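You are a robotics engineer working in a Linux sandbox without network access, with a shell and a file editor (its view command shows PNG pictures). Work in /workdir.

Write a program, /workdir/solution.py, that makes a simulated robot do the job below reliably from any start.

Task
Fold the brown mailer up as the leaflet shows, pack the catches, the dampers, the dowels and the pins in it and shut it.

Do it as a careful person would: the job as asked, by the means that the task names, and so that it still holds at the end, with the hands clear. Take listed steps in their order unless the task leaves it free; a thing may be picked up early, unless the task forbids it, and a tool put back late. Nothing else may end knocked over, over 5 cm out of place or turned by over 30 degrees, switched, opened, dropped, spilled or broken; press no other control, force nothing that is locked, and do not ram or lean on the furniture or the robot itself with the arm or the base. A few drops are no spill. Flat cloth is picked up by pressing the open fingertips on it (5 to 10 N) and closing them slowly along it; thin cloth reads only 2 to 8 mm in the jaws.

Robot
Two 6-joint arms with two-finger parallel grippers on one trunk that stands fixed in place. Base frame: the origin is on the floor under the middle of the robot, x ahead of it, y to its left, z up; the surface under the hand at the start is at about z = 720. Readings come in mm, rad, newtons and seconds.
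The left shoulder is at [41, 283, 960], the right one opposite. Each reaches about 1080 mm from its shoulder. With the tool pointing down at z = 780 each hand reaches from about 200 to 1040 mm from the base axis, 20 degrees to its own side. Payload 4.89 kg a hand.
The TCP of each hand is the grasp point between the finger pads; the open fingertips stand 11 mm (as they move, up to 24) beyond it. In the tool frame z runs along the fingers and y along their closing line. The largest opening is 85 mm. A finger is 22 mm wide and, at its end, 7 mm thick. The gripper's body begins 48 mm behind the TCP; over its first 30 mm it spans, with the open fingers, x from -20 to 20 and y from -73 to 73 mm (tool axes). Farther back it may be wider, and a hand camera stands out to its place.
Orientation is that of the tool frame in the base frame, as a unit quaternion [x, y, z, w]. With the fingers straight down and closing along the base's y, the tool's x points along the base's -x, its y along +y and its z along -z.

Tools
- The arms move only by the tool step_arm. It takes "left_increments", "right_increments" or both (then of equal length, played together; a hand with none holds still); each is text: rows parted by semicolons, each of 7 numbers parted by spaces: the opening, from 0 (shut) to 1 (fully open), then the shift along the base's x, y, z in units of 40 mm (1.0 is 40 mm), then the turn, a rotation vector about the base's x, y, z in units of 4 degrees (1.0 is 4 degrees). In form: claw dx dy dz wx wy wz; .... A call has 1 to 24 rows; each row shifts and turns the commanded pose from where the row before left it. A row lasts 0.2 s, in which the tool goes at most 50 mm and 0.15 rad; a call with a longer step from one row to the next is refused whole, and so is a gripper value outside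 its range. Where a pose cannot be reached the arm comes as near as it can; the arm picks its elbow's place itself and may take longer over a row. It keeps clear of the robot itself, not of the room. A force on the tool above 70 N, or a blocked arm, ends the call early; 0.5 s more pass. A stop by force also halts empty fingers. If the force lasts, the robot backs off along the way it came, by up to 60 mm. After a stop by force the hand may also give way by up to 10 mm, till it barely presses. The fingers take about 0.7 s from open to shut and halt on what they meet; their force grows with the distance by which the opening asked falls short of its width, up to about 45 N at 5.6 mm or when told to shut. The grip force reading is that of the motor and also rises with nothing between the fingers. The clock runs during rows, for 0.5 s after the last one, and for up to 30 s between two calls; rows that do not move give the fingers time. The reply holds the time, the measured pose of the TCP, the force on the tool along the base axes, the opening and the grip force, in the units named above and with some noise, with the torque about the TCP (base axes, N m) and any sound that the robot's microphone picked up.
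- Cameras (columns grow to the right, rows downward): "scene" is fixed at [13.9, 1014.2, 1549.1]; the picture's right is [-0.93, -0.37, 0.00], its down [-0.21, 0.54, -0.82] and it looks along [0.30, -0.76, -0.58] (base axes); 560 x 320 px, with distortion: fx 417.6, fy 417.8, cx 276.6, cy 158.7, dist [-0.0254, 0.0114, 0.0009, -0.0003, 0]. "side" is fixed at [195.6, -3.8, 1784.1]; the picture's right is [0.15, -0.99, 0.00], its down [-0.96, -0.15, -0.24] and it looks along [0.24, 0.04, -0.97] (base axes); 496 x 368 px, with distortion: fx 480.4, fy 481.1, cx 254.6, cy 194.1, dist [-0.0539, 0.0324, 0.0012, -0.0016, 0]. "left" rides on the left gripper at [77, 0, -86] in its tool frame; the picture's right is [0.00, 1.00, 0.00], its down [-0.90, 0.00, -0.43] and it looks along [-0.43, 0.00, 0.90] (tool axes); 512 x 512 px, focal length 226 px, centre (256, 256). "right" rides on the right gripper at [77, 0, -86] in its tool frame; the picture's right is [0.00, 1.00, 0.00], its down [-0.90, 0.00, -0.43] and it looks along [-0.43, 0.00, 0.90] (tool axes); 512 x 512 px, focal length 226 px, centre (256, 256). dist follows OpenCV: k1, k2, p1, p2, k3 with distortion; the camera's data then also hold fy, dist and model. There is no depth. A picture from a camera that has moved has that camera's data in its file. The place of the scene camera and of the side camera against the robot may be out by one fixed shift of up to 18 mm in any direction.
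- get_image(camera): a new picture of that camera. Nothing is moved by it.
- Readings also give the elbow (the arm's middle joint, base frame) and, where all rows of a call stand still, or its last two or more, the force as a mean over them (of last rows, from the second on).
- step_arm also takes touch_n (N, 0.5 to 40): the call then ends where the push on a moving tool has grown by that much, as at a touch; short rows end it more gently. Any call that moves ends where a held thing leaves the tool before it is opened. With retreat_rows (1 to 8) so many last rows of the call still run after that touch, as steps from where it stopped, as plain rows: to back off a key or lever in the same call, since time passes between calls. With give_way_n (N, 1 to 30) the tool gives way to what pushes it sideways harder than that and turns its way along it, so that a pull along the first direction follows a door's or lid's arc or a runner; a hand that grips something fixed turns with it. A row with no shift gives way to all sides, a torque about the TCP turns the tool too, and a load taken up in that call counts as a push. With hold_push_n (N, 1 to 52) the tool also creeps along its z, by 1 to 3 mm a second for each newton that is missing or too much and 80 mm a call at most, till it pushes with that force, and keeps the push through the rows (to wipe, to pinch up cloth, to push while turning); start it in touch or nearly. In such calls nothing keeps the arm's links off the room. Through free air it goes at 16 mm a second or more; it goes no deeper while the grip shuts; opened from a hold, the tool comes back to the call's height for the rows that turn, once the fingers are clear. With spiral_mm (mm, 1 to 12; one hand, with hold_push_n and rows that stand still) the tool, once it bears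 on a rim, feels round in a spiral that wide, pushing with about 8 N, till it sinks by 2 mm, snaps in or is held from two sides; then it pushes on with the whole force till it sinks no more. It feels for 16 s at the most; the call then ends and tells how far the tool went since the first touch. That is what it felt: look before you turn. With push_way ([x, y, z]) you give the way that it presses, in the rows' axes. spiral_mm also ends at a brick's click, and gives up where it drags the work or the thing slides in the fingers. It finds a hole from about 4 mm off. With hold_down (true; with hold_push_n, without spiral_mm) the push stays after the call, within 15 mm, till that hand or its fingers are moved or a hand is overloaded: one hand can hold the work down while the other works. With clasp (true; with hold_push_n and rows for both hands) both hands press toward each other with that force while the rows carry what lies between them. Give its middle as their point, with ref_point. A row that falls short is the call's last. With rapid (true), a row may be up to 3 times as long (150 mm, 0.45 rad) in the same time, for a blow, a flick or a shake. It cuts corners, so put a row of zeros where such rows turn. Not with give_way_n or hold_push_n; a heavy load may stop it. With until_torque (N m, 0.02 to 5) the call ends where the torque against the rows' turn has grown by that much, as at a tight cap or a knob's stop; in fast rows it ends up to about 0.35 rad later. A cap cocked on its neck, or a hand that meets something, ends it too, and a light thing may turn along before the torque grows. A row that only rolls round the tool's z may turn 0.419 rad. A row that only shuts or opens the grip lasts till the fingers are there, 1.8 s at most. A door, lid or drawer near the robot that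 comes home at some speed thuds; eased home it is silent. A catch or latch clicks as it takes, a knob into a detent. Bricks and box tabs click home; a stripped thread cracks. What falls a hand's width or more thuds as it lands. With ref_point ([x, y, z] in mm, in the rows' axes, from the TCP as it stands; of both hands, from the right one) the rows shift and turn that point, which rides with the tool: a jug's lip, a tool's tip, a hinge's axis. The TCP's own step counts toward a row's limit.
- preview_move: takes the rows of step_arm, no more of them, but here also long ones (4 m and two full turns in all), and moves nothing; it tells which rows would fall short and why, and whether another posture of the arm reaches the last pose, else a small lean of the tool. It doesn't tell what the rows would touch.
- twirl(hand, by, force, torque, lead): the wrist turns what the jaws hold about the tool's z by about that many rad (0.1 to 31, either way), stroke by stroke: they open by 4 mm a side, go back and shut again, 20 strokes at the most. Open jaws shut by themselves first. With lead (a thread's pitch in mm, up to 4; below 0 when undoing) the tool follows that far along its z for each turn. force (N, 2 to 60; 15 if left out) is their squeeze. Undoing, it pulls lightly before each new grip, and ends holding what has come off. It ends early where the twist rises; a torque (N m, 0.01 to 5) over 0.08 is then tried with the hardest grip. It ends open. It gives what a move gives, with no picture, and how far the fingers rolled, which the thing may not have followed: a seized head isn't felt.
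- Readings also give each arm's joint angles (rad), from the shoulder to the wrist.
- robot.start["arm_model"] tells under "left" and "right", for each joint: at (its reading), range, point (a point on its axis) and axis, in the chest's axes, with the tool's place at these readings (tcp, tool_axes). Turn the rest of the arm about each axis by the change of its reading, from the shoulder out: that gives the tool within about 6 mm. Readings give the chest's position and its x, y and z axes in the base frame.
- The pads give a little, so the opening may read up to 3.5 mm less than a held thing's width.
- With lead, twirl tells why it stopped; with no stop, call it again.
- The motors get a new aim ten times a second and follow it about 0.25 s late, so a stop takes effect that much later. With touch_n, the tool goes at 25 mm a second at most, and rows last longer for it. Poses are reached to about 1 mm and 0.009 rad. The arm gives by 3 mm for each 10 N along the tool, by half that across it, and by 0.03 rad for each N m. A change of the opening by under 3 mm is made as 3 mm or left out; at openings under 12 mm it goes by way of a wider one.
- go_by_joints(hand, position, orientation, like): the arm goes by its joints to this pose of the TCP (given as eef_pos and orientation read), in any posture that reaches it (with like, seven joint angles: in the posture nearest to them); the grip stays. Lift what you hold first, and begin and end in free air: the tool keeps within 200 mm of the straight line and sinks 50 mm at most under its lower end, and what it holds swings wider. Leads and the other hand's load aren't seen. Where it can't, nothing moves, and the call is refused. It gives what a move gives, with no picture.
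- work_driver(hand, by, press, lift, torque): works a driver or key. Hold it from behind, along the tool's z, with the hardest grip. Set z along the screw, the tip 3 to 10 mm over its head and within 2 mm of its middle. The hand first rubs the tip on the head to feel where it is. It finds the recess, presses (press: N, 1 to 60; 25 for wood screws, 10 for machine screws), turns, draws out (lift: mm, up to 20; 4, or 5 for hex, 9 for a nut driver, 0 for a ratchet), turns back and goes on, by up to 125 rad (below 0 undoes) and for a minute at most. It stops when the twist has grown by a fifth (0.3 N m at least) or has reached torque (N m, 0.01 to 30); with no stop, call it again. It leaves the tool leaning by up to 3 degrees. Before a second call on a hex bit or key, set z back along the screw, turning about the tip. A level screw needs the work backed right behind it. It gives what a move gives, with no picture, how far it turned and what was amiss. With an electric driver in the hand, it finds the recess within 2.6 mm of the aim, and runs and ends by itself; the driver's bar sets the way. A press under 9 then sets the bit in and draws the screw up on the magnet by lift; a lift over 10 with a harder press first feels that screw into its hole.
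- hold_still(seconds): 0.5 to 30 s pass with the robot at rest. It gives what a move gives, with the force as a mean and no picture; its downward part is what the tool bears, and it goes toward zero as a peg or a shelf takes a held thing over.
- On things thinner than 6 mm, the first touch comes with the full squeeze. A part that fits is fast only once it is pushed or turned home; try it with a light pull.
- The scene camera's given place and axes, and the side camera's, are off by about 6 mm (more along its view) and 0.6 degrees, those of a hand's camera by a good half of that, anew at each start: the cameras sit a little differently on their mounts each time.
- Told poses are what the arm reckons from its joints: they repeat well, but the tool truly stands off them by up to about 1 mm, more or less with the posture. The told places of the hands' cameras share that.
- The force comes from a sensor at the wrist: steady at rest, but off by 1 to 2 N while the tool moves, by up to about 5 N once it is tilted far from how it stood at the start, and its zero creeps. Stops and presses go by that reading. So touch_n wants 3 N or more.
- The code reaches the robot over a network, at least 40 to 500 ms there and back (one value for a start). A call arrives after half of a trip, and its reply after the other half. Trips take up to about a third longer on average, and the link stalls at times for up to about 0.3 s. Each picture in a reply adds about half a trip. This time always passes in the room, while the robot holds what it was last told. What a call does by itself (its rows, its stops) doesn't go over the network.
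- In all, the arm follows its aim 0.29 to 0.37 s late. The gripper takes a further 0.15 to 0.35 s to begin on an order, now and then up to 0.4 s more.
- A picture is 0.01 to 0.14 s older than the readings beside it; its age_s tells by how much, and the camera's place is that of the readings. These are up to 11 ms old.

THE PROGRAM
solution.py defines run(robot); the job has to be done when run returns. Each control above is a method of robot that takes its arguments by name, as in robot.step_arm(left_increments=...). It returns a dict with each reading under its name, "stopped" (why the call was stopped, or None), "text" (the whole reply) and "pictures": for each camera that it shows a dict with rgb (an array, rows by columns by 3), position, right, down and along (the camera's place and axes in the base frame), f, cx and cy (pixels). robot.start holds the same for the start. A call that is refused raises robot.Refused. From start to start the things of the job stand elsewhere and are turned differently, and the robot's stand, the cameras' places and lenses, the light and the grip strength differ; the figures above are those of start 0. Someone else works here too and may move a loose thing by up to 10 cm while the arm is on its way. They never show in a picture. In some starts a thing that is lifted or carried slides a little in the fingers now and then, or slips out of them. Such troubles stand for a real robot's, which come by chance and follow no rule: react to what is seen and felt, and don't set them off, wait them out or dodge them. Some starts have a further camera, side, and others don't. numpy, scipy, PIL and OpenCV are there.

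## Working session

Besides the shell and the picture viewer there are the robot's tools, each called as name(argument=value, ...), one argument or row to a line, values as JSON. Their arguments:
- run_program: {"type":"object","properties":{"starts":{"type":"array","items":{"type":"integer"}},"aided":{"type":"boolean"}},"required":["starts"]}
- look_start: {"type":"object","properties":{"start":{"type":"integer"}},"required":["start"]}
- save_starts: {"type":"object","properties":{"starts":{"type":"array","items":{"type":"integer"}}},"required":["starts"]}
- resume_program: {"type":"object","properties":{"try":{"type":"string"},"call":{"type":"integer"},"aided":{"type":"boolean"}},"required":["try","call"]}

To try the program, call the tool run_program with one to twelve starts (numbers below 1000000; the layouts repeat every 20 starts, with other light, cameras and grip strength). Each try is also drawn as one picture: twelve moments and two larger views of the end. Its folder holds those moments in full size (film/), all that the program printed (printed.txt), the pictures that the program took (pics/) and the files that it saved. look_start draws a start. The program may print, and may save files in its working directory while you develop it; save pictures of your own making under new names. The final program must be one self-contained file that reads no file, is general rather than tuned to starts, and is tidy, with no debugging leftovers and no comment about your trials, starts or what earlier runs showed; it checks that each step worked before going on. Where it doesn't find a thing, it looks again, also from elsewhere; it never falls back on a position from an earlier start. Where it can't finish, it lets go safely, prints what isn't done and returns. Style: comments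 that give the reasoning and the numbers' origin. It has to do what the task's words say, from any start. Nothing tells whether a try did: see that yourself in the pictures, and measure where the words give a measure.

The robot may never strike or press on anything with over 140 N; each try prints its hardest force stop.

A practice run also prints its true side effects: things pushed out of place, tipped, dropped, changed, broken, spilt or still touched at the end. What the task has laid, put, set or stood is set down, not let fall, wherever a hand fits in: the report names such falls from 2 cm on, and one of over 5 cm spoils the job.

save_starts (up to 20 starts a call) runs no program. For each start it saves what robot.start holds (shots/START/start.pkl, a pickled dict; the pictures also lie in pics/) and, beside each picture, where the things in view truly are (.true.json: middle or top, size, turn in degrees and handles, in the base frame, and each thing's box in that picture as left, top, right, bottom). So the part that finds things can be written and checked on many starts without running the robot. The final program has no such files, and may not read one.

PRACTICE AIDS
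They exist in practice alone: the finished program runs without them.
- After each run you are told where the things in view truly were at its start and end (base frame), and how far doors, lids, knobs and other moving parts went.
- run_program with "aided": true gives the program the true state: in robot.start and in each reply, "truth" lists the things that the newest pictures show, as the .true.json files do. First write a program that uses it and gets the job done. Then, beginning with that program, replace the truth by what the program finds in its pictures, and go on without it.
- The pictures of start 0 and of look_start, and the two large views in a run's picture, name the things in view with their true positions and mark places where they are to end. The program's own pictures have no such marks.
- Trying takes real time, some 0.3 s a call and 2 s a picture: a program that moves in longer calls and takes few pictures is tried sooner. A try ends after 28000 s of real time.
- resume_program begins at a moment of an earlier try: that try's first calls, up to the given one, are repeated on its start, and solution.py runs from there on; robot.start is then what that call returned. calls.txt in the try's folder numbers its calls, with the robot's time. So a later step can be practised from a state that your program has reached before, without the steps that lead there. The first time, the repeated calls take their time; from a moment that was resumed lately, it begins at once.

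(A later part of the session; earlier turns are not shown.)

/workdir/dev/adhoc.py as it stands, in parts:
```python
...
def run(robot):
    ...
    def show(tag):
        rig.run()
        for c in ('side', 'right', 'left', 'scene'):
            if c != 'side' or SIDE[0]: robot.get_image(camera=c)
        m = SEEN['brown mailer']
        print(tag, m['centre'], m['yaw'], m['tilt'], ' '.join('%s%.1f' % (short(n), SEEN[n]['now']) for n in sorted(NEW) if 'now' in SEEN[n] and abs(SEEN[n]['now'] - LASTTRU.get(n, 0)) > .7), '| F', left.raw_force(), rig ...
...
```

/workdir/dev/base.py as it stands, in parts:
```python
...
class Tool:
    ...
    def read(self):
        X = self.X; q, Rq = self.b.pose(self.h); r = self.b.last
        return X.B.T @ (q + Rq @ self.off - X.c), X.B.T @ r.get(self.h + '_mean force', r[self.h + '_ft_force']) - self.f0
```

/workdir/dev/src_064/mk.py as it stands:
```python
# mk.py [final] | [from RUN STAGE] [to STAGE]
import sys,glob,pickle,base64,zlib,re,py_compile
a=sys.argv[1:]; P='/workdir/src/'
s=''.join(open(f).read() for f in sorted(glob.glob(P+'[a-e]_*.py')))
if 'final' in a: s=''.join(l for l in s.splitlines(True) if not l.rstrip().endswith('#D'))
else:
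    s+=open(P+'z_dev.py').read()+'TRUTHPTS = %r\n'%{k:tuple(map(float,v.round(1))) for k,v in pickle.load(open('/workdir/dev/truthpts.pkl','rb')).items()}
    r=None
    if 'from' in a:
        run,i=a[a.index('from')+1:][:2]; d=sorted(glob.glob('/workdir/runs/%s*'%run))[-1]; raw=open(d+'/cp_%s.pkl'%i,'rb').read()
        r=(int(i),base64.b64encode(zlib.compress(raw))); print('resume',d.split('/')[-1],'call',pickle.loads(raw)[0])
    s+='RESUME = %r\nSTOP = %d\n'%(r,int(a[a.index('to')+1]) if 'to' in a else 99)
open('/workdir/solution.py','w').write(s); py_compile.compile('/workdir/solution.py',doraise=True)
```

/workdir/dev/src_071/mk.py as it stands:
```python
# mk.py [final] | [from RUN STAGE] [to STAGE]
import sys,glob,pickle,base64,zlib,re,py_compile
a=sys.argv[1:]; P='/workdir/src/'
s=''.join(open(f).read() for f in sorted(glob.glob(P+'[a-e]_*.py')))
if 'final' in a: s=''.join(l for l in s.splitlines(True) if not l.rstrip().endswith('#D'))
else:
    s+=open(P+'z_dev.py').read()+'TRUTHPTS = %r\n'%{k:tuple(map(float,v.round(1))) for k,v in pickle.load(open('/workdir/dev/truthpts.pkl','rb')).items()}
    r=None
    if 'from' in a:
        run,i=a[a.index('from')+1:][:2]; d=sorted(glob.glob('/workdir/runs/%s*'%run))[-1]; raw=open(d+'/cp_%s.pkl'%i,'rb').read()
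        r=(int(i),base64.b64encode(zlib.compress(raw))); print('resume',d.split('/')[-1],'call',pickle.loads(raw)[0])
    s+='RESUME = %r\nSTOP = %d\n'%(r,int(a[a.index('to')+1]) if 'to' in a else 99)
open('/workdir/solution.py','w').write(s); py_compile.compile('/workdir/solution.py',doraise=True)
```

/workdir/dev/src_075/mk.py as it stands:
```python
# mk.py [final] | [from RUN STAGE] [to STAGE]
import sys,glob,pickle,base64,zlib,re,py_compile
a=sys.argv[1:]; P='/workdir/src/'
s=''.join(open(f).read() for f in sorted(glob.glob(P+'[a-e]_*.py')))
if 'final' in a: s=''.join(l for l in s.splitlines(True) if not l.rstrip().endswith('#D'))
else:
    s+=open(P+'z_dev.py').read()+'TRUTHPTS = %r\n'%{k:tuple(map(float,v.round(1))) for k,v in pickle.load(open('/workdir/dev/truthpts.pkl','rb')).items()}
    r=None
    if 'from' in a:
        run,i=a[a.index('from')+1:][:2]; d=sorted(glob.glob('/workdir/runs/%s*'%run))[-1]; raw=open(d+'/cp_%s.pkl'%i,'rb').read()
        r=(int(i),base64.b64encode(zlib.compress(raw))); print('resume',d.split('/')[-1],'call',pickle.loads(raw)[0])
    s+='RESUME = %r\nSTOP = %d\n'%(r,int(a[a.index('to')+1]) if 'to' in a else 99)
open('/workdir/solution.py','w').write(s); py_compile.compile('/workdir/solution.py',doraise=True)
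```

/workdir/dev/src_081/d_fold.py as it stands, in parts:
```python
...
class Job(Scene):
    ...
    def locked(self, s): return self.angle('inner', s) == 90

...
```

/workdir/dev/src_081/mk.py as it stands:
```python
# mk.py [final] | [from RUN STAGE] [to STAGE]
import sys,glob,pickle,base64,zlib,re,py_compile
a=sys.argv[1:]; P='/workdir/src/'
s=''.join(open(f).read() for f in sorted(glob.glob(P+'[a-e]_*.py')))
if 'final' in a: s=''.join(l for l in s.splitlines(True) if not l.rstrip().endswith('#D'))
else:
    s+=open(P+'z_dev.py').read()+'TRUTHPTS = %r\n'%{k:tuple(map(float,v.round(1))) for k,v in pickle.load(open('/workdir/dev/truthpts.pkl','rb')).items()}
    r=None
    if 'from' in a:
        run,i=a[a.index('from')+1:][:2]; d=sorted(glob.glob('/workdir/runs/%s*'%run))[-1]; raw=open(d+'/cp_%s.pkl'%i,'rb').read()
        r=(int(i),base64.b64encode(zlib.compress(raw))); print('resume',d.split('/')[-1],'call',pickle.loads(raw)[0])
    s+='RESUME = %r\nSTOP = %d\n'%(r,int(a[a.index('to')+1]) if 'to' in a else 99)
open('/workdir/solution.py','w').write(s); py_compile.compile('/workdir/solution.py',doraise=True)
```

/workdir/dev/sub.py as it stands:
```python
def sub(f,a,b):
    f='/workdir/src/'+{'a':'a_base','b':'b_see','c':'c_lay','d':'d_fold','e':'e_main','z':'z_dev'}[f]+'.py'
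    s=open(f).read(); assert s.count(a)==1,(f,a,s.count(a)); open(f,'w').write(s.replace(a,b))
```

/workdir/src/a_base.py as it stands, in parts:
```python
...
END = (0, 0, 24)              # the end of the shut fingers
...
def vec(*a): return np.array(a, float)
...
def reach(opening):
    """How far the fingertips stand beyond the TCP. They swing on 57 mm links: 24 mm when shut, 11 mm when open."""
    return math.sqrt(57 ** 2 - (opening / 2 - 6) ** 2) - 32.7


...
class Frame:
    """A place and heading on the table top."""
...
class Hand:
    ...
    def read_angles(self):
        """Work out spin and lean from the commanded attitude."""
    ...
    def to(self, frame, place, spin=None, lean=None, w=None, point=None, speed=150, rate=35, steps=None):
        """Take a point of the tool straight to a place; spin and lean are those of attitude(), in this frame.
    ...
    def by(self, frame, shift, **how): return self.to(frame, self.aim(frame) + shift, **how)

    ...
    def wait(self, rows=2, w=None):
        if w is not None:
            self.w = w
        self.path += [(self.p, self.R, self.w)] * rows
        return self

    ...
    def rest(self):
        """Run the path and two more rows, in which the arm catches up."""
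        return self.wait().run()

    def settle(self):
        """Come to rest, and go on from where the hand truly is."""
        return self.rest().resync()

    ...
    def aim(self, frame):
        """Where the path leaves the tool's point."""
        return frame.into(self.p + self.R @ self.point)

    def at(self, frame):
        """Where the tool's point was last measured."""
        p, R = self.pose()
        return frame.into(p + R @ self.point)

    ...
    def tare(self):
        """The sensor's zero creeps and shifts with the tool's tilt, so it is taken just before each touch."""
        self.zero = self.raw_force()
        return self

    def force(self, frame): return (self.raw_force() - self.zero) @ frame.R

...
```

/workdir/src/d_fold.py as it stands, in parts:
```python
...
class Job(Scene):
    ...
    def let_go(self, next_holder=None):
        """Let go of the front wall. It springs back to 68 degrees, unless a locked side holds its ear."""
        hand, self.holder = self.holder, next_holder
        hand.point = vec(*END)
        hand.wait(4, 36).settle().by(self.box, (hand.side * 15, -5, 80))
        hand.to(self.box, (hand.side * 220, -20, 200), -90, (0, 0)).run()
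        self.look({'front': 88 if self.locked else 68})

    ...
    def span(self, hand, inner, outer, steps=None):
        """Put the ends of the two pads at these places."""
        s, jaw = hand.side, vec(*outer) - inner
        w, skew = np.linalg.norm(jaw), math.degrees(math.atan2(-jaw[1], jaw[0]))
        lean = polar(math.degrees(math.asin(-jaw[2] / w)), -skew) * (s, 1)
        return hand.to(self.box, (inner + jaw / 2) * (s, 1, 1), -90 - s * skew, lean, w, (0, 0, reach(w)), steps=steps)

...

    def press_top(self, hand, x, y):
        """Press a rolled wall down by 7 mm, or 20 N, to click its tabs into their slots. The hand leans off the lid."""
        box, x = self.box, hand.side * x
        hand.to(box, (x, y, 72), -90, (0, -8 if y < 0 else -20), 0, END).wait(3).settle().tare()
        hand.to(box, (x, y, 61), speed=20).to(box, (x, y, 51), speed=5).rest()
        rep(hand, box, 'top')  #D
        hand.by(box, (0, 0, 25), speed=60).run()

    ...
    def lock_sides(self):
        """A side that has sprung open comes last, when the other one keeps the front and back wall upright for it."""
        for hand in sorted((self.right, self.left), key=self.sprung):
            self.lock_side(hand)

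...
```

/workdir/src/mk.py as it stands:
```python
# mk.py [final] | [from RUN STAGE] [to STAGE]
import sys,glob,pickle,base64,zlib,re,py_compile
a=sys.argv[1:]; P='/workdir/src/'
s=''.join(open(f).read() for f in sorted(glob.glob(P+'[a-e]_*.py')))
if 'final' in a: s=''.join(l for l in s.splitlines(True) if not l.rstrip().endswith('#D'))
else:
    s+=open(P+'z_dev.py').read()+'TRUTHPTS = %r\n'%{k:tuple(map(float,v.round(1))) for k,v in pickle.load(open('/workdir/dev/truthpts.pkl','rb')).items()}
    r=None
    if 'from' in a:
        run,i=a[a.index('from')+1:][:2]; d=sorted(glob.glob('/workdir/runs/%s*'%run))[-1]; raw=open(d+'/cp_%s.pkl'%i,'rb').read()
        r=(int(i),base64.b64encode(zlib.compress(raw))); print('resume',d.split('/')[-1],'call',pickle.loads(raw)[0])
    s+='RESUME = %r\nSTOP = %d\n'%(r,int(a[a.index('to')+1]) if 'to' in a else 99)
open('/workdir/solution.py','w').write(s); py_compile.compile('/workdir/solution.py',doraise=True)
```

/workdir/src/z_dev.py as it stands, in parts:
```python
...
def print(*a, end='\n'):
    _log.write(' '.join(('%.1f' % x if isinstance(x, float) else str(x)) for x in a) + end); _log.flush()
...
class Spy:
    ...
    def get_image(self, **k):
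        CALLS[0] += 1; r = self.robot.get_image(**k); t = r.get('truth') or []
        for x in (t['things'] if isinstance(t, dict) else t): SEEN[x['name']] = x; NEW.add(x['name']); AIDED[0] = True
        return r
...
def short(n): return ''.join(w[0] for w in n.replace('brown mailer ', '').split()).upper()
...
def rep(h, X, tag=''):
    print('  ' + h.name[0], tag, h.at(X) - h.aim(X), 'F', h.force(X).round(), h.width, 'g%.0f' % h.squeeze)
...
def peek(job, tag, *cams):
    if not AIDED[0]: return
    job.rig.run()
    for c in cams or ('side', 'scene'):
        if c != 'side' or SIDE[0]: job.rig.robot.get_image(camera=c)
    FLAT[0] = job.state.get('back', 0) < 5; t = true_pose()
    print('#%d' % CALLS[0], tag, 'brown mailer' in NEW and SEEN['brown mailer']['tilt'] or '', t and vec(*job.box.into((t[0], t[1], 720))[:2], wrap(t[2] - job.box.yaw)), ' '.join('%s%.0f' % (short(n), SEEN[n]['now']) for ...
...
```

```bash
cd /workdir; cat dev/mock.py; cat /tmp/d.py; echo ----; cat /tmp/b.py; cat dev/adhoc.py
```

```text
# offline kinematic check of the whole job: python3 dev/mock.py NSEEDS [layouts...]
import pickle,glob,sys,os,types,collections
os.environ['OMP_NUM_THREADS']=os.environ['OPENBLAS_NUM_THREADS']='1'
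S=''.join(l for f in sorted(glob.glob(os.environ.get('SRC','/workdir/src')+'/[a-e]_*.py')) for l in open(f) if not l.rstrip().endswith('#D'))
exec(S)
np.set_printoptions(suppress=True,precision=1,linewidth=200)
LAY=pickle.load(open('/workdir/dev/layouts.pkl','rb'))
def rod(a,t):
    K=np.array([(0,-a[2],a[1]),(a[2],0,-a[0]),(-a[1],a[0],0)]); return np.eye(3)+math.sin(t)*K+(1-math.cos(t))*K@K
class Arm:
    def __init__(s,m):
        k=[0,1,3,4,5,6]; s.at=np.array(m['at'])[k]; s.q=s.at.copy(); s.rng=np.array(m['range'])[k]
        s.pt=np.array(m['point'])[k]+(0,0,960); s.ax=np.array(m['axis'])[k]; s.ax/=np.linalg.norm(s.ax,axis=1)[:,None]
        s.tcp=np.array(m['tcp'])+(0,0,960); s.R0=Rotation.from_matrix(np.array(m['tool_axes']).T).as_matrix()
    def fk(s,q):
        R=np.eye(3); t=np.zeros(3); P=[];A=[]
        for p,a,d in zip(s.pt,s.ax,q-s.at):
            P.append(R@p+t); A.append(R@a); Q=rod(a,d); t=t+R@(p-Q@p); R=R@Q
        return R@s.tcp+t,R@s.R0,np.array(P),np.array(A)
    def ik(s,p,R):
        q=s.q.copy()
        for i in range(25):
            x,X,P,A=s.fk(q); e=np.r_[p-x,300*cv2.Rodrigues(R@X.T)[0][:,0]]
            if np.abs(e).max()<.3: break
            J=np.vstack([np.cross(A,x-P).T,300*A.T]); q+=np.clip(np.linalg.solve(J.T@J+np.eye(6)*20,J.T@e),-.3,.3)
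        else: return 'no ik',None
        m=np.minimum(q-s.rng[:,0],s.rng[:,1]-q)
        if m.min()<0: return 'joint %d'%(m.argmin()+1),None
        s.q=q; s.P=P; return None,m
def segd(a,b,c,d):
    t=np.linspace(0,1,8)[:,None]; return np.linalg.norm((a+t*(b-a))[:,None]-(c+t*(d-c))[None],axis=2).min()
class Fake:
    class Refused(Exception): pass
    def __init__(s,n):
        st=pickle.load(open('/workdir/shots/%d/start.pkl'%n,'rb')); s.arm={h:Arm(st['arm_model'][h]) for h in('left','right')}
        s.pose={h:(vec(*st[h+'_eef_pos']),Rotation.from_quat(st[h+'_orientation']).as_matrix()) for h in s.arm}; s.w={h:85 for h in s.arm}
        s.start=s.reply(''); s.low={}; s.stage=''; s.job=None; s.rows=0
        for h in s.arm: s.arm[h].ik(*s.pose[h])
    def mark(s,k,v):
        if v<s.low.get(k,(1e9,))[0]: s.low[k]=(round(float(v),1),s.stage)
    def reply(s,text):
        r=dict(text=text,stopped=None)
        for h,(p,R) in s.pose.items(): r.update({h+'_eef_pos':p,h+'_orientation':Rotation.from_matrix(R).as_quat(),h+'_width':s.w[h],h+'_ft_force':(0,0,0),h+'_grasp_force':0})
        return r
    def step_arm(s,**k):
        rows={h:[vec(*map(float,r.split())) for r in k[h+'_increments'].split(';')] for h in s.arm if h+'_increments' in k}
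        for i in range(len(next(iter(rows.values())))):
            s.rows+=1; moved=False
            for h in rows:
                r=rows[h][i]; p,R=s.pose[h]; s.w[h]=r[0]*85
                if not r[1:].any(): continue
                if np.linalg.norm(r[1:4])*40>50 or np.linalg.norm(r[4:])*4>8.59: raise s.Refused('long row %s'%r)
                p=p+40*r[1:4]; R=Rotation.from_rotvec(r[4:]*4,degrees=True).as_matrix()@R; moved=True
                why,m=s.arm[h].ik(p,R); rad=math.dist((p-242*R[:,2])[:2],(60,420 if h=='left' else -420))
                if not why and rad<285: why='body'
                if why: s.why='%s %s at %s'%(h,why,p.round()); return s.reply('out of reach')
                s.pose[h]=p,R; s.mark('roll',math.degrees(m[5])); s.mark('joint',math.degrees(m[:5].min())); s.mark('rad',rad); s.mark('tipx',(p+24*R[:,2])[0])
                if s.job.table and s.rows%2:
                    mid,ra=map(np.array,zip(*balls(sum(hand_rods(s.w[h]),[]),p,R))); lo=mid[:,2]-ra<985
                    if lo.any(): s.mark('leaf',(s.job.table.gap(mid)-ra)[lo].min())
            if moved and s.rows%2:
                (p,R),(q,Q)=s.pose.values(); s.mark('hands',segd(p-130*R[:,2],p-300*R[:,2],q-130*Q[:,2],q-300*Q[:,2]))
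                for (x,X),a in zip(((q,Q),(p,R)),s.arm.values()) if s.stage=='lay' else (): s.mark('arms',min(segd(x-50*X[:,2],x-300*X[:,2],a.P[i],a.P[i+1]) for i in (2,3,4)))
        return s.reply('')
real_need=need
def need(c,why):
    if not c and any(k in str(why) for k in('reach','cannot get','no free','does not come to its')): raise Snag(why)
def fit(shape,state,*a,**k): return state,None
def agreement(t): return 1
def lid_angle(*a): return 90
Rig.shoot=lambda s,*h:[]
class M(Job):
    def survey(s):
        s.overlook(450,220,0); s.overlook(560,190,-90,20,300); s.overlook(640,220,90); s.choose_bench()
    def review(s): s.overlook(max(s.table.front+190,450),250,90)
    def spot(s,c):
        c.base=s.base_at(c); return s.hover(c)
    def recognise(s,shots,state,folded): s.state=dict(state); return True
    def press(s,hand,place,spin,lean,n): hand.to(s.box,vec(*place)+(0,0,20),spin,lean,0,TIP).to(s.box,place).run()
    holds=staticmethod(lambda h,c:True)
    def put_in(s,hand,c):
        Job.put_in(s,hand,c); c.state=Frame(*s.box.out((*c.slot,0))[:2],s.box.yaw).state
def shove(job,rng,which):
    for _ in range(200):
        d=polar(rng.uniform(30,100),rng.uniform(0,360)); t=rng.uniform(-25,25)
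        thing=job.state if which==4 else job.cartons[which].state; old=dict(thing)
        thing.update(x=old['x']+d[0],y=old['y']+d[1],yaw=old['yaw']+t)
        out=[o for o in MAILER.outlines(job.state)]; H=np.vstack(out); P=np.array([c.frame.origin for c in job.cartons if not c.base]); T=job.table
        ok=T.gap(H[H[:,2]<725]).min()>3 and job.box.origin[0]>T.front+60 and (which!=4 or H[:,0].min()>T.front-30)
        if len(P): ok=ok and distances(P[:,:2],out).min()>42 and T.gap(P).min()>42 and P[:,0].min()>T.front+42 and P[:,1].max()<T.left-42 and P[:,1].min()>T.right+42 and min([math.dist(a,b) for i,a in enumerate(P) for b in P[:i]]+[99])>80
        if ok: return (which,d.round(),round(t))
        thing.update(old)
def trial(a):
    n,seed=a; L=LAY[n]; rng=np.random.default_rng(seed*20+n); robot=Fake(n); job=robot.job=M(robot); left,right=job.hands
    T=job.table=object.__new__(Table); T.front,T.left,T.right=L['tab'][:3]; T.leaflet=Frame(*(vec(*L['tab'][3:])+(seed>0)*rng.normal(0,(2,10,1))))
    job.state=Frame(*(vec(*L['m'])+(seed>0)*rng.normal(0,.5,3))).state
    for c,p in zip(job.cartons,L['c']): c.state=Frame(*p).state
    steps=[('survey',job.survey),('lay',job.lay_out),('back',job.fold_back),('earsL',partial(job.fold_ears,left)),('earsR',partial(job.fold_ears,right)),('raiseR',partial(job.raise_side,right)),('raiseL',partial(job.raise_side,left)),('lockR',partial(job.lock_side,right)),('lockL',partial(job.lock_side,left)),*[('pack'+c.name,partial(job.pack,c)) for c in job.cartons],('lid',job.fold_lid),('shut',job.shut)]
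    when=rng.choice([0,0,0,9,13]); which=rng.choice([0,1,2,3,4,4,4]) if when<13 else 4; did=None; snags=[]
    for k,(name,f) in enumerate(steps[:int(os.environ.get('TO',99))]):
        robot.stage=name
        if k==12 and seed%3==2:
            c=Carton('x',50,30,(0,1),None); sg=rng.choice([-1,1]); c.state=Frame(*job.box.out((sg*150,0,0))[:2],0).state; job.make_room(job.hands[int(sg>0)],c)
        if seed and k==when: did=(k,shove(job,rng,which))
        for t in range(5):
            try:
                if t: job.recover()
                f(); break
            except (Snag,Fake.Refused,StopIteration,ValueError,IndexError) as e: snags.append('%s: %r %s'%(name,e,getattr(robot,'why','') if 'reach' in str(e) else ''))
        else: return n,seed,did,False,snags,robot.low,robot.rows
    return n,seed,did,True,snags,robot.low,robot.rows
if __name__=='__main__':
    import multiprocessing as mp
    seeds=eval(sys.argv[1]); seeds=range(seeds) if isinstance(seeds,int) else seeds
    jobs=[(n,s) for s in seeds for n in (list(map(int,sys.argv[2:])) or range(20))]; bad=0; low={}
    for n,s,did,ok,snags,lo,rows in mp.Pool().imap(trial,jobs):
        bad+=not ok
        if snags: print(n,s,did,'OK' if ok else 'FAIL',len(snags),snags[0][:130],flush=True)
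        for k,v in lo.items(): low.setdefault(k,[]).append((*v,n,s))
    print('failed',bad,'of',len(jobs))
    for k,v in low.items(): print(k,sorted(v)[:7])
right.w = right.width; left.w = 0
for h in job.hands: h.angles[0] = 180; h.read_angles()
job.state = dict(x=498.1, y=-3., yaw=-91.8, back=88, front=90, lid=0, flap=0)
box = job.box; hand = right; y = -10
def sh(tag):
    hand.wait(3).run(); robot.get_image(camera='right'); robot.get_image(camera='side')
    print(tag, ' '.join('%s%.1f' % (short(n), SEEN[n]['now']) for n in sorted(NEW) if 'now' in SEEN[n] and 'right' in n and 'wing' not in n), SEEN['brown mailer']['tilt'], hand.width, 'g%.0f' % hand.squeeze, hand.force(box))
hand.point = vec(0, 0, reach(hand.width)); hand.wait(3).run().tare()
job.span(hand, vec(60, y, 68), (99, y, 49), 5).wait(4); sh('a')
job.span(hand, vec(64, y, 42), (99, y, 40), 6); sh('deeper')
job.span(hand, vec(74, y, 30), (99, y, 30), 4); sh('74')
for inner, outer, z, steps in ((65, 100, 12, 5), (65, 100, 6, 3), (80, 99.5, 6, 6), (83.5, 99.5, 6, 2), (87, 99.5, 6, 2)):
    job.span(hand, vec(inner, y, z), (outer, y, z), steps).wait(2 * (z == 6))
    if z == 6: sh('%g' % inner)
for k in range(5):
    hand.by(box, (1, 0, 0)); sh('+%d' % (k + 1))
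hand.by(box, (-2.5, 0, 0)).wait(5, 0); sh('clamp')
hand.wait(5, 12.5); sh('12.5')
----
right.w = 0; left.w = 0
for h in job.hands: h.angles[0] = 180; h.read_angles()
job.state = dict(x=493., y=-5., yaw=-91., back=65, front=68, lid=0, flap=0)
job.state.update({('outer', 1): 40, ('outer', -1): 39, ('front ear', 1): 87, ('front ear', -1): 87, ('back ear', 1): 87, ('back ear', -1): 87})
job.stand = Frame(493, -3, -90)
job.look({'back': 65, 'front': 68, ('outer', 1): 52, ('top', 1): 45, ('inner', 1): 40})
job.rolled.add(1); job.lock_sides(); show("locked")
# adhoc.py BODYFILE : dev build whose run() is the given body, with job, left, right, show() ready
import subprocess,sys
subprocess.run(['python3','/workdir/src/mk.py'],check=True)
body=open(sys.argv[1]).read()
open('/workdir/solution.py','a').write('''
def run(robot):
    robot = Spy(robot); job = Job(robot); JOB.append(job); left, right = job.hands; rig = job.rig; AIDED[0] = True
    try: robot.get_image(camera='side')
    except robot.Refused: SIDE[0] = False
    def show(tag):
        rig.run()
        for c in ('side', 'right', 'left', 'scene'):
            if c != 'side' or SIDE[0]: robot.get_image(camera=c)
        m = SEEN['brown mailer']
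        print(tag, m['centre'], m['yaw'], m['tilt'], ' '.join('%s%.1f' % (short(n), SEEN[n]['now']) for n in sorted(NEW) if 'now' in SEEN[n] and abs(SEEN[n]['now'] - LASTTRU.get(n, 0)) > .7), '| F', left.raw_force(), right.raw_force(), left.width, right.width); LASTTRU.update({n: SEEN[n].get('now', 0) for n in NEW})
    try:
'''+''.join('        '+l for l in body.splitlines(True))+'''
    except Exception: print(traceback.format_exc()[-900:])
''')
```

```bash
cd /workdir; cat > /tmp/d.py <<'EOF'
right.w = right.width; left.w = 0
for h in job.hands: h.angles[0] = 180; h.read_angles()
job.state = dict(x=498.1, y=-3., yaw=-91.8, back=88, front=90, lid=0, flap=0)
box = job.box; hand = right; y = -10
def sh(tag):
    hand.wait(3).run(); robot.get_image(camera='right'); robot.get_image(camera='side')
    print(tag, ' '.join('%s%.1f' % (short(n), SEEN[n]['now']) for n in sorted(NEW) if 'now' in SEEN[n] and 'right' in n and 'wing' not in n), SEEN['brown mailer']['tilt'], hand.width, 'g%.0f' % hand.squeeze, hand.force(box))
hand.point = vec(0, 0, reach(hand.width)); hand.wait(3).run().tare(); sh('0')
job.span(hand, vec(80, y, 72), (99, y, 47), 5); sh('a')
for z in (62, 59, 57, 55, 53):
    job.span(hand, vec(86, y, z), (98.5, y, 43), 3); sh('z%d' % z)
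job.span(hand, vec(80, y, 66), (99, y, 45), 3); sh('off')
job.span(hand, vec(60, y, 68), (99, y, 49), 5).wait(4); sh('a')
job.span(hand, vec(64, y, 42), (99, y, 40), 6); sh('deeper')
job.span(hand, vec(74, y, 30), (99, y, 30), 4); sh('74')
for inner, outer, z, steps in ((65, 100, 12, 5), (65, 100, 6, 3), (80, 99.5, 6, 6), (91.5, 98, 6, 6)):
    job.span(hand, vec(inner, y, z), (outer, y, z), steps).wait(2 * (z == 6))
hand.wait(5, 0); sh('clamp')
hand.wait(6, 14); sh('14')
hand.wait(2, 24); sh('24')
EOF
python3 dev/adhoc.py /tmp/d.py
```

```text
(no output)
```

resume_program(
  try="116_start150",
  call=235,
  aided=true,
)

```text
start 150: the program ran to its end; ended at 707 s after 47 calls; force stops 0; side effects: wr box front is still touched; wr box right inner is still touched; picture: runs/118_start150/film.png
truly, at the start (base frame, mm): brown mailer middle [555.0, 110.0, 721.0], turned -120.0 degrees; catches middle [816.0, 227.0, 729.0], turned 131.0 degrees; brown mailer inside top [558.0, 108.0, 723.0], turned -120.0 degrees; dampers middle [476.0, 379.0, 729.0], turned 97.0 degrees; dowels middle [687.0, -183.0, 729.0], turned 16.0 degrees; pins middle [575.0, -169.0, 729.0], turned 33.0 degrees; brown mailer left inner wall middle [649.0, 272.0, 721.0], turned to 0.0 degrees (shut 90.0, open 0.0); brown mailer left wall top middle [633.0, 246.0, 721.0], turned to 0.0 degrees (shut 90.0, open 0.0); brown mailer left front ear middle [545.0, 253.0, 721.0], turned to -0.0 degrees (shut 90.0, open 0.0); brown mailer left outer wall middle [618.0, 219.0, 721.0], turned to -0.0 degrees (shut 90.0, open 0.0); brown mailer left back ear middle [683.0, 172.0, 721.0], turned to 0.0 degrees (shut 90.0, open 0.0); brown mailer right back ear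 middle [564.0, -33.0, 721.0], turned to 0.0 degrees (shut 90.0, open 0.0); brown mailer right inner wall middle [461.0, -52.0, 721.0], turned to 0.0 degrees (shut 90.0, open 0.0); brown mailer right lid wing middle [641.0, -64.0, 721.0], turned to 0.0 degrees (shut 90.0, open 0.0); brown mailer right wall top middle [476.0, -26.0, 721.0], turned to 0.0 degrees (shut 90.0, open 0.0); brown mailer front wall middle [484.0, 151.0, 721.0], turned to 0.0 degrees (shut 90.0, open 0.0)
truly, at the end (base frame, mm): brown mailer middle [498.0, -3.0, 721.0], turned -92.0 degrees; catches middle [816.0, 227.0, 729.0], turned 131.0 degrees; brown mailer inside top [502.0, -3.0, 723.0], turned -92.0 degrees; dampers middle [477.0, 412.0, 729.0], turned 90.0 degrees; dowels middle [716.0, -229.0, 729.0], turned 90.0 degrees; pins middle [596.0, -329.0, 729.0], turned 90.0 degrees; brown mailer right outer wall middle [496.0, -101.0, 749.0], turned to 89.4 degrees (shut 90.0, open 0.0); brown mailer right inner wall middle [496.0, -91.0, 753.0], turned to 107.6 degrees (shut 90.0, open 0.0); brown mailer right front ear middle [465.0, -97.0, 748.0], turned to 89.5 degrees (shut 90.0, open 0.0); brown mailer right wall top middle [496.0, -99.0, 778.0], turned to 63.4 degrees (shut 90.0, open 0.0); brown mailer front wall middle [444.0, -1.0, 749.0], turned to 89.8 degrees (shut 90.0, open 0.0); brown mailer left front ear middle [471.0, 93.0, 748.0], turned to 89.5 degrees (shut 90.0, open 0.0); brown mailer left inner wall middle [501.0, 88.0, 750.0], turned to 92.4 degrees (shut 90.0, open 0.0); brown mailer left wall top middle [501.0, 92.0, 777.0], turned to 86.8 degrees (shut 90.0, open 0.0); brown mailer left outer wall middle [501.0, 96.0, 749.0], turned to 89.5 degrees (shut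 90.0, open 0.0); brown mailer right lid wing middle [553.0, -112.0, 830.0], turned to 0.1 degrees (shut 90.0, open 0.0)
truly, parts that move: brown mailer left inner wall turns from 90 (shut) to 0 (open) degrees: 0 at the start, 0 to 92.4 on the way, 92.4 at the end; brown mailer left wall top turns from 90 (shut) to 0 (open) degrees: 0 at the start, 0 to 86.9 on the way, 86.8 at the end; brown mailer left front ear turns from 90 (shut) to 0 (open) degrees: -0 at the start, -0 to 89.5 on the way, 89.5 at the end; brown mailer left outer wall turns from 90 (shut) to 0 (open) degrees: -0 at the start, -0 to 89.5 on the way, 89.5 at the end; brown mailer left back ear turns from 90 (shut) to 0 (open) degrees: 0 at the start, 0 to 89.4 on the way, 89.4 at the end; brown mailer right back ear turns from 90 (shut) to 0 (open) degrees: 0 at the start, 0 to 0 on the way, 0 at the end; brown mailer right inner wall turns from 90 (shut) to 0 (open) degrees: 0 at the start, 0 to 116.2 on the way, 107.6 at the end; brown mailer right lid wing turns from 90 (shut) to 0 (open) degrees: 0 at the start, 0 to 0.1 on the way, 0.1 at the end
```

```bash
cd /workdir; cat $(ls -d runs/* | tail -1)/log.txt
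```

```text
0 RFE89.4 RIW67.6 ROW88.3 RWT39.8 0 70.8 g0 [ 0.1 -0.   0. ]
a RFE89.4 RIW67.6 ROW89.1 RWT39.8 0 31.3 g0 [0.2 0.1 0.8]
z62 RFE89.5 RIW67.6 ROW89.5 RWT39.8 0 23.2 g0 [ 0.1 -0.4  0.9]
z59 RFE89.5 RIW68.9 ROW89.5 RWT45.0 0 20.9 g1 [ 0.2 -0.3  2. ]
z57 RFE89.4 RIW78.7 ROW89.1 RWT47.8 0 19.1 g1 [ 0.6 -0.4  2.2]
NOTE #18 ['r6 (right hand): the held thing left the tool]
z55 RFE89.3 RIW91.7 ROW87.7 RWT45.6 0 19.1 g5 [ 0.6 -0.1 -0.3]
z53 RFE89.4 RIW93.1 ROW88.2 RWT50.2 0 17.1 g4 [ 0.6  0.2 -0.6]
off RFE89.4 RIW68.1 ROW88.3 RWT40.8 0 29.3 g1 [ 0.4 -0.3 -0.8]
a RFE89.4 RIW68.0 ROW89.1 RWT40.7 0 43.5 g0 [ 0.7  1.2 -1.5]
deeper RFE90.0 RIW77.0 ROW90.4 RWT47.1 0 34.5 g1 [0.8 0.8 0. ]
NOTE #34 ['r6 (right hand): the held thing left the tool]
74 RFE89.6 RIW93.6 ROW90.1 RWT55.9 0 25.5 g2 [-0.2  0.3  0.3]
clamp RFE89.8 RIW116.2 ROW90.3 RWT63.6 0 9.3 g6 [-0.8  0.8 -1.8]
14 RFE89.5 RIW113.4 ROW90.0 RWT63.3 0 13.9 g0 [-1.7  0.6 -2.4]
24 RFE89.5 RIW107.6 ROW89.4 RWT63.4 0 24.1 g1 [-1.6  0.6 -1.4]
```

```bash
cd /workdir; cat > /tmp/d.py <<'EOF'
right.w = right.width; left.w = 0
for h in job.hands: h.angles[0] = 180; h.read_angles()
job.state = dict(x=498.1, y=-3., yaw=-91.8, back=88, front=90, lid=0, flap=0)
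box = job.box; hand = right; y = -10
def sh(tag):
    hand.wait(3).run(); robot.get_image(camera='right'); robot.get_image(camera='side')
    print(tag, ' '.join('%s%.1f' % (short(n), SEEN[n]['now']) for n in sorted(NEW) if 'now' in SEEN[n] and 'right' in n and 'wing' not in n), SEEN['brown mailer']['tilt'], hand.width, 'g%.0f' % hand.squeeze, hand.force(box), hand.at(box), rig.clicks)
hand.point = vec(0, 0, reach(hand.width)); hand.wait(3).run().tare()
job.span(hand, vec(60, y, 68), (99, y, 49), 5).wait(4)
job.span(hand, vec(64, y, 42), (99, y, 40), 6).rest()
job.span(hand, vec(74, y, 30), (99, y, 30), 4)
for inner, outer, z, steps in ((65, 100, 12, 5), (65, 100, 6, 3), (80, 99.5, 6, 6), (86, 99.5, 6, 3)):
    job.span(hand, vec(inner, y, z), (outer, y, z), steps).wait(2 * (z == 6))
sh('13')
hand.to(box, (92.7, 25, 24), lean=(0, -40), speed=30, rate=20); sh('tilt'); hand.tare()
hand.to(box, (94.3, 25, 24), w=10.2).wait(6); sh('10')
for z in (21, 19, 17, 15, 13, 11, 9):
    hand.to(box, (94.3, 25, z), speed=5); sh('z%d' % z)
    if hand.force(box)[2] > 22: break
robot.get_image(camera='scene'); robot.get_image(camera='left')
hand.wait(2, 24).settle().by(box, (0, -40, 50)); sh('off')
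EOF
python3 dev/adhoc.py /tmp/d.py
```

```text
(no output)
```

resume_program(
  try="116_start150",
  call=235,
  aided=true,
)

```text
start 150: the program ran to its end; ended at 697 s after 41 calls; force stops 0; side effects: wr box front is still touched; picture: runs/119_start150/film.png
truly, at the start (base frame, mm): brown mailer middle [555.0, 110.0, 721.0], turned -120.0 degrees; catches middle [816.0, 227.0, 729.0], turned 131.0 degrees; brown mailer inside top [558.0, 108.0, 723.0], turned -120.0 degrees; dampers middle [476.0, 379.0, 729.0], turned 97.0 degrees; dowels middle [687.0, -183.0, 729.0], turned 16.0 degrees; pins middle [575.0, -169.0, 729.0], turned 33.0 degrees; brown mailer left inner wall middle [649.0, 272.0, 721.0], turned to 0.0 degrees (shut 90.0, open 0.0); brown mailer left wall top middle [633.0, 246.0, 721.0], turned to 0.0 degrees (shut 90.0, open 0.0); brown mailer left front ear middle [545.0, 253.0, 721.0], turned to -0.0 degrees (shut 90.0, open 0.0); brown mailer left outer wall middle [618.0, 219.0, 721.0], turned to -0.0 degrees (shut 90.0, open 0.0); brown mailer left back ear middle [683.0, 172.0, 721.0], turned to 0.0 degrees (shut 90.0, open 0.0); brown mailer right back ear middle [564.0, -33.0, 721.0], turned to 0.0 degrees (shut 90.0, open 0.0); brown mailer right inner wall middle [461.0, -52.0, 721.0], turned to 0.0 degrees (shut 90.0, open 0.0); brown mailer right lid wing middle [641.0, -64.0, 721.0], turned to 0.0 degrees (shut 90.0, open 0.0); brown mailer right wall top middle [476.0, -26.0, 721.0], turned to 0.0 degrees (shut 90.0, open 0.0); brown mailer front wall middle [484.0, 151.0, 721.0], turned to 0.0 degrees (shut 90.0, open 0.0)
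truly, at the end (base frame, mm): brown mailer middle [498.0, -3.0, 722.0], turned -92.0 degrees; catches middle [816.0, 227.0, 729.0], turned 131.0 degrees; brown mailer inside top [502.0, -3.0, 723.0], turned -92.0 degrees; dampers middle [477.0, 412.0, 729.0], turned 90.0 degrees; dowels middle [716.0, -229.0, 729.0], turned 90.0 degrees; pins middle [596.0, -329.0, 729.0], turned 90.0 degrees; brown mailer right wall top middle [496.0, -98.0, 778.0], turned to 71.6 degrees (shut 90.0, open 0.0); brown mailer front wall middle [444.0, -2.0, 749.0], turned to 89.8 degrees (shut 90.0, open 0.0); brown mailer right front ear middle [465.0, -97.0, 748.0], turned to 89.5 degrees (shut 90.0, open 0.0); brown mailer right inner wall middle [496.0, -95.0, 752.0], turned to 107.3 degrees (shut 90.0, open 0.0); brown mailer right outer wall middle [496.0, -102.0, 749.0], turned to 89.8 degrees (shut 90.0, open 0.0); brown mailer left front ear middle [471.0, 93.0, 748.0], turned to 89.5 degrees (shut 90.0, open 0.0); brown mailer left inner wall middle [501.0, 88.0, 750.0], turned to 92.4 degrees (shut 90.0, open 0.0); brown mailer left wall top middle [501.0, 92.0, 777.0], turned to 86.9 degrees (shut 90.0, open 0.0); brown mailer left outer wall middle [501.0, 95.0, 749.0], turned to 89.5 degrees (shut 90.0, open 0.0); brown mailer right lid wing middle [553.0, -112.0, 830.0], turned to 0.1 degrees (shut 90.0, open 0.0)
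truly, parts that move: brown mailer left inner wall turns from 90 (shut) to 0 (open) degrees: 0 at the start, 0 to 92.4 on the way, 92.4 at the end; brown mailer left wall top turns from 90 (shut) to 0 (open) degrees: 0 at the start, 0 to 86.9 on the way, 86.9 at the end; brown mailer left front ear turns from 90 (shut) to 0 (open) degrees: -0 at the start, -0 to 89.5 on the way, 89.5 at the end; brown mailer left outer wall turns from 90 (shut) to 0 (open) degrees: -0 at the start, -0 to 89.5 on the way, 89.5 at the end; brown mailer left back ear turns from 90 (shut) to 0 (open) degrees: 0 at the start, 0 to 89.4 on the way, 89.4 at the end; brown mailer right back ear turns from 90 (shut) to 0 (open) degrees: 0 at the start, 0 to 0 on the way, 0 at the end; brown mailer right inner wall turns from 90 (shut) to 0 (open) degrees: 0 at the start, 0 to 115.6 on the way, 107.3 at the end; brown mailer right lid wing turns from 90 (shut) to 0 (open) degrees: 0 at the start, 0 to 0.1 on the way, 0.1 at the end
```

```bash
cd /workdir; cat $(ls -d runs/* | tail -1)/log.txt
```

```text
NOTE #5 ['r5 (right hand): the held thing left the tool]
13 RFE89.5 RIW113.0 ROW89.9 RWT61.7 0 13.9 g1 [-0.7  0.5 -2.5] [ 92.7 -10.5   5.7] 0
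tilt RFE89.5 RIW111.4 ROW89.7 RWT61.9 0 13.6 g1 [-1.3 -1.5  1. ] [92.4 24.8 24.4] 0
10 RFE89.7 RIW115.6 ROW90.2 RWT63.0 0 9.9 g1 [-0.1  0.3 -0.7] [94.1 24.8 24.5] 0
z21 RFE89.7 RIW114.6 ROW90.2 RWT64.3 0 9.9 g2 [0.4 1.1 1.4] [94.1 24.7 21.8] 0
z19 RFE89.6 RIW113.8 ROW90.1 RWT65.3 0 9.9 g1 [0.7 1.8 1.2] [94.1 24.6 19.6] 0
z17 RFE89.6 RIW113.2 ROW90.1 RWT66.0 0 9.9 g1 [1.2 1.8 1.3] [94.4 24.5 17.7] 0
z15 RFE89.6 RIW113.0 ROW90.1 RWT66.2 0 9.9 g1 [0.1 1.4 1.2] [94.5 24.8 15.5] 0
z13 RFE89.6 RIW112.9 ROW90.1 RWT66.4 0 9.9 g1 [0.3 1.3 0.9] [94.7 24.6 13.9] 0
z11 RFE89.6 RIW112.9 ROW90.1 RWT66.3 0 9.9 g1 [0.7 1.5 2.2] [94.2 24.8 12.4] 0
z9 RFE89.5 RIW107.7 ROW89.9 RWT71.7 0 9.9 g1 [0.8 1.4 6.1] [94.2 24.6 11.4] 0
off RFE89.5 RIW107.3 ROW89.8 RWT71.6 0 24.1 g0 [ 0.3  0.8 -0.4] [ 94.1 -14.9  58.8] 0
```

```bash
cd /workdir; cp -r src dev/src_pre_palm; python3 - <<'EOF'
exec(open('/workdir/dev/sub.py').read())
sub('d','''    def press_top(self, hand, x, y):''','''    def enter_tabs(self, hand):
        """A clamped side springs open again unless its tabs have dropped into their slots. So the jaws, barely eased,
        tilt till the palm between them, 43 mm above their tips, bears on the wall's top and pushes the tabs in."""
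        box, hand.point = self.box, vec(*END)
        x = hand.wait(6, 10.5).settle().aim(box)[0]
        hand.to(box, (x, 25, 22), lean=(0, -45), speed=30, rate=20).rest()
        hand.tare(); peek(self, 'tilted'); rep(hand, box)  #D
        hand.to(box, (x, 25, 12), speed=5).rest()
        rep(hand, box, 'palm'); peek(self, 'palm')  #D
        hand.wait(4, 24).settle().by(box, (0, -50, 50))

    def press_top(self, hand, x, y):''')
sub('d','''        hand.point = vec(*END)
        hand.wait(6, 14).wait(2, 24).settle().by(self.box, (0, 0, 66))
''','''        self.enter_tabs(hand)
''')
EOF
cat > /tmp/d.py <<'EOF'
right.w = right.width; left.w = 0
for h in job.hands: h.angles[0] = 180; h.read_angles()
job.state = dict(x=498.1, y=-3., yaw=-91.8, back=88, front=90, lid=0, flap=0)
job.state.update({(name, -1): 90 for name in ('outer', 'top', 'inner', 'front ear', 'back ear')})
job.state.update({('outer', 1): 52, ('top', 1): 45, ('inner', 1): 60, ('front ear', 1): 88, ('back ear', 1): 88})
job.stand = Frame(493, -3, -90); job.holder = left; job.locked.add(-1); job.rolled |= {1, -1}
job.push_back = lambda hand: vec(60, -10, 68)
right.point = vec(0, 0, reach(right.width))
job.lock_sides(); show('locked')
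EOF
python3 dev/adhoc.py /tmp/d.py
```

```text
(no output)
```

resume_program(
  try="116_start150",
  call=235,
  aided=true,
)

```text
start 150: the program ran to its end; ended at 717 s after 36 calls; force stops 0; side effects: wr box front is still touched; picture: runs/120_start150/film.png
truly, at the start (base frame, mm): brown mailer middle [555.0, 110.0, 721.0], turned -120.0 degrees; catches middle [816.0, 227.0, 729.0], turned 131.0 degrees; brown mailer inside top [558.0, 108.0, 723.0], turned -120.0 degrees; dampers middle [476.0, 379.0, 729.0], turned 97.0 degrees; dowels middle [687.0, -183.0, 729.0], turned 16.0 degrees; pins middle [575.0, -169.0, 729.0], turned 33.0 degrees; brown mailer left inner wall middle [649.0, 272.0, 721.0], turned to 0.0 degrees (shut 90.0, open 0.0); brown mailer left wall top middle [633.0, 246.0, 721.0], turned to 0.0 degrees (shut 90.0, open 0.0); brown mailer left front ear middle [545.0, 253.0, 721.0], turned to -0.0 degrees (shut 90.0, open 0.0); brown mailer left outer wall middle [618.0, 219.0, 721.0], turned to -0.0 degrees (shut 90.0, open 0.0); brown mailer left back ear middle [683.0, 172.0, 721.0], turned to 0.0 degrees (shut 90.0, open 0.0); brown mailer right back ear middle [564.0, -33.0, 721.0], turned to 0.0 degrees (shut 90.0, open 0.0); brown mailer right inner wall middle [461.0, -52.0, 721.0], turned to 0.0 degrees (shut 90.0, open 0.0); brown mailer right lid wing middle [641.0, -64.0, 721.0], turned to 0.0 degrees (shut 90.0, open 0.0); brown mailer right wall top middle [476.0, -26.0, 721.0], turned to 0.0 degrees (shut 90.0, open 0.0); brown mailer front wall middle [484.0, 151.0, 721.0], turned to 0.0 degrees (shut 90.0, open 0.0)
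truly, at the end (base frame, mm): brown mailer middle [498.0, -5.0, 723.0], turned -92.0 degrees; catches middle [816.0, 227.0, 729.0], turned 131.0 degrees; brown mailer inside top [502.0, -5.0, 725.0], turned -92.0 degrees; dampers middle [477.0, 412.0, 729.0], turned 90.0 degrees; dowels middle [716.0, -229.0, 729.0], turned 90.0 degrees; pins middle [596.0, -329.0, 729.0], turned 90.0 degrees; brown mailer front wall middle [444.0, -3.0, 751.0], turned to 89.6 degrees (shut 90.0, open 0.0); brown mailer right inner wall middle [495.0, -113.0, 781.0], turned to 84.0 degrees (shut 90.0, open 0.0); brown mailer left front ear middle [470.0, 91.0, 748.0], turned to 89.5 degrees (shut 90.0, open 0.0); brown mailer right front ear middle [465.0, -100.0, 751.0], turned to 86.5 degrees (shut 90.0, open 0.0); brown mailer right wall top middle [495.0, -138.0, 771.0], turned to 30.0 degrees (shut 90.0, open 0.0); brown mailer left inner wall middle [501.0, 87.0, 750.0], turned to 92.4 degrees (shut 90.0, open 0.0); brown mailer left wall top middle [501.0, 91.0, 777.0], turned to 86.8 degrees (shut 90.0, open 0.0); brown mailer left outer wall middle [501.0, 94.0, 750.0], turned to 89.5 degrees (shut 90.0, open 0.0); brown mailer right outer wall middle [495.0, -121.0, 746.0], turned to 50.6 degrees (shut 90.0, open 0.0); brown mailer right lid wing middle [553.0, -112.0, 832.0], turned to 0.1 degrees (shut 90.0, open 0.0)
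truly, parts that move: brown mailer left inner wall turns from 90 (shut) to 0 (open) degrees: 0 at the start, 0 to 92.4 on the way, 92.4 at the end; brown mailer left wall top turns from 90 (shut) to 0 (open) degrees: 0 at the start, 0 to 86.9 on the way, 86.8 at the end; brown mailer left front ear turns from 90 (shut) to 0 (open) degrees: -0 at the start, -0 to 89.5 on the way, 89.5 at the end; brown mailer left outer wall turns from 90 (shut) to 0 (open) degrees: -0 at the start, -0 to 89.5 on the way, 89.5 at the end; brown mailer left back ear turns from 90 (shut) to 0 (open) degrees: 0 at the start, 0 to 89.4 on the way, 89.4 at the end; brown mailer right back ear turns from 90 (shut) to 0 (open) degrees: 0 at the start, 0 to 0 on the way, 0 at the end; brown mailer right inner wall turns from 90 (shut) to 0 (open) degrees: 0 at the start, 0 to 139.4 on the way, 84 at the end; brown mailer right lid wing turns from 90 (shut) to 0 (open) degrees: 0 at the start, 0 to 0.1 on the way, 0.1 at the end
```

```bash
cd /workdir; cat $(ls -d runs/* | tail -1)/log.txt
```

```text
  r deeper [ 0.2 -1.1  0.3] F [ 2. -0.  2.] 34.5 g1
NOTE #4 ['r2 (right hand): the held thing left the tool]
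  r clamp [ 0.1 -0.2 -0.2] F [ 0. -1. -0.] 9.3 g34
#7 clamp  [-0.1  0.   0.4] FW90 LBE89 LFE90 LIW92 LOW90 LWT87 RFE90 RIW116 ROW90 RWT64
#11 tilted  [0.1 0.  0.5] 
  r  [-0.1  0.6  0.7] F [0. 0. 0.] 10.4 g0
  r palm [-0.3 -0.3  3.9] F [ 2.  2. 11.] 10.7 g1
#14 palm  [ 0.2 -0.2  0.2] RIW109 RWT69
  r top [-0.  -0.1  5.9] F [ 2. -3. 15.] 7.5 g35
#20 top 6 [2.8 5.1 2.2] RIW135 RWT23
  r top [-0.5 -0.7  9.2] F [ 1. -6. 23.] 6.7 g35
#25 top 1 [ 2.5 -0.1  0.2] RFE86 RIW84 ROW52 RWT21
NOTE #26 ['r1 (right hand): the held thing left the tool]
  r top [-0.3  0.1  9.8] F [ 3. -3. 23.] 0.0 g25
#31 top 1 [ 2.2 -0.1  0.2] RWT30
  r top [-0.1 -0.2  7.3] F [ 2. -4. 21.] 0.0 g25
#36 top 1 [ 2.2 -0.1  0.2] 
Traceback (most recent call last):
  File "solution.py", line 1895, in run
    job.lock_sides(); show('locked')
    ~~~~~~~~~~~~~~^^
  File "solution.py", line 1502, in lock_sides
    self.lock_side(hand)
    ~~~~~~~~~~~~~~^^^^^^
  File "solution.py", line 1494, in lock_side
    need(self.rig.clicks >= home, 'the tabs have not clicked home')
    ~~~~^^^^^^^^^^^^^^^^^^^^^^^^^^^^^^^^^^^^^^^^^^^^^^^^^^^^^^^^^^^
  File "solution.py", line 34, in need
    raise Snag(complaint)
<run_path>.Snag: the tabs have not clicked home
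```

```bash
cd /workdir; python3 - <<'EOF'
exec(open('/workdir/dev/sub.py').read())
sub('d','''hand.wait(6, 10.5).settle()''','''hand.wait(6, 9.6).settle()''')
sub('d','''        hand.to(box, (x, 25, 12), speed=5).rest()
        rep(hand, box, 'palm'); peek(self, 'palm')  #D
        hand.wait(4, 24).settle().by(box, (0, -50, 50))
''','''        hand.to(box, (x, 25, 12), speed=5).rest()
        rep(hand, box, 'palm'); peek(self, 'palm', 'side', 'scene', 'left', 'right')  #D
        hand.to(box, (x, 25, 9), speed=5).rest()
        rep(hand, box, 'palm'); peek(self, 'palm')  #D
        hand.wait(4, 24).settle().by(box, (0, -40, 65)).run()
        peek(self, 'free')  #D
''')
EOF
python3 dev/adhoc.py /tmp/d.py
```

```text
(no output)
```

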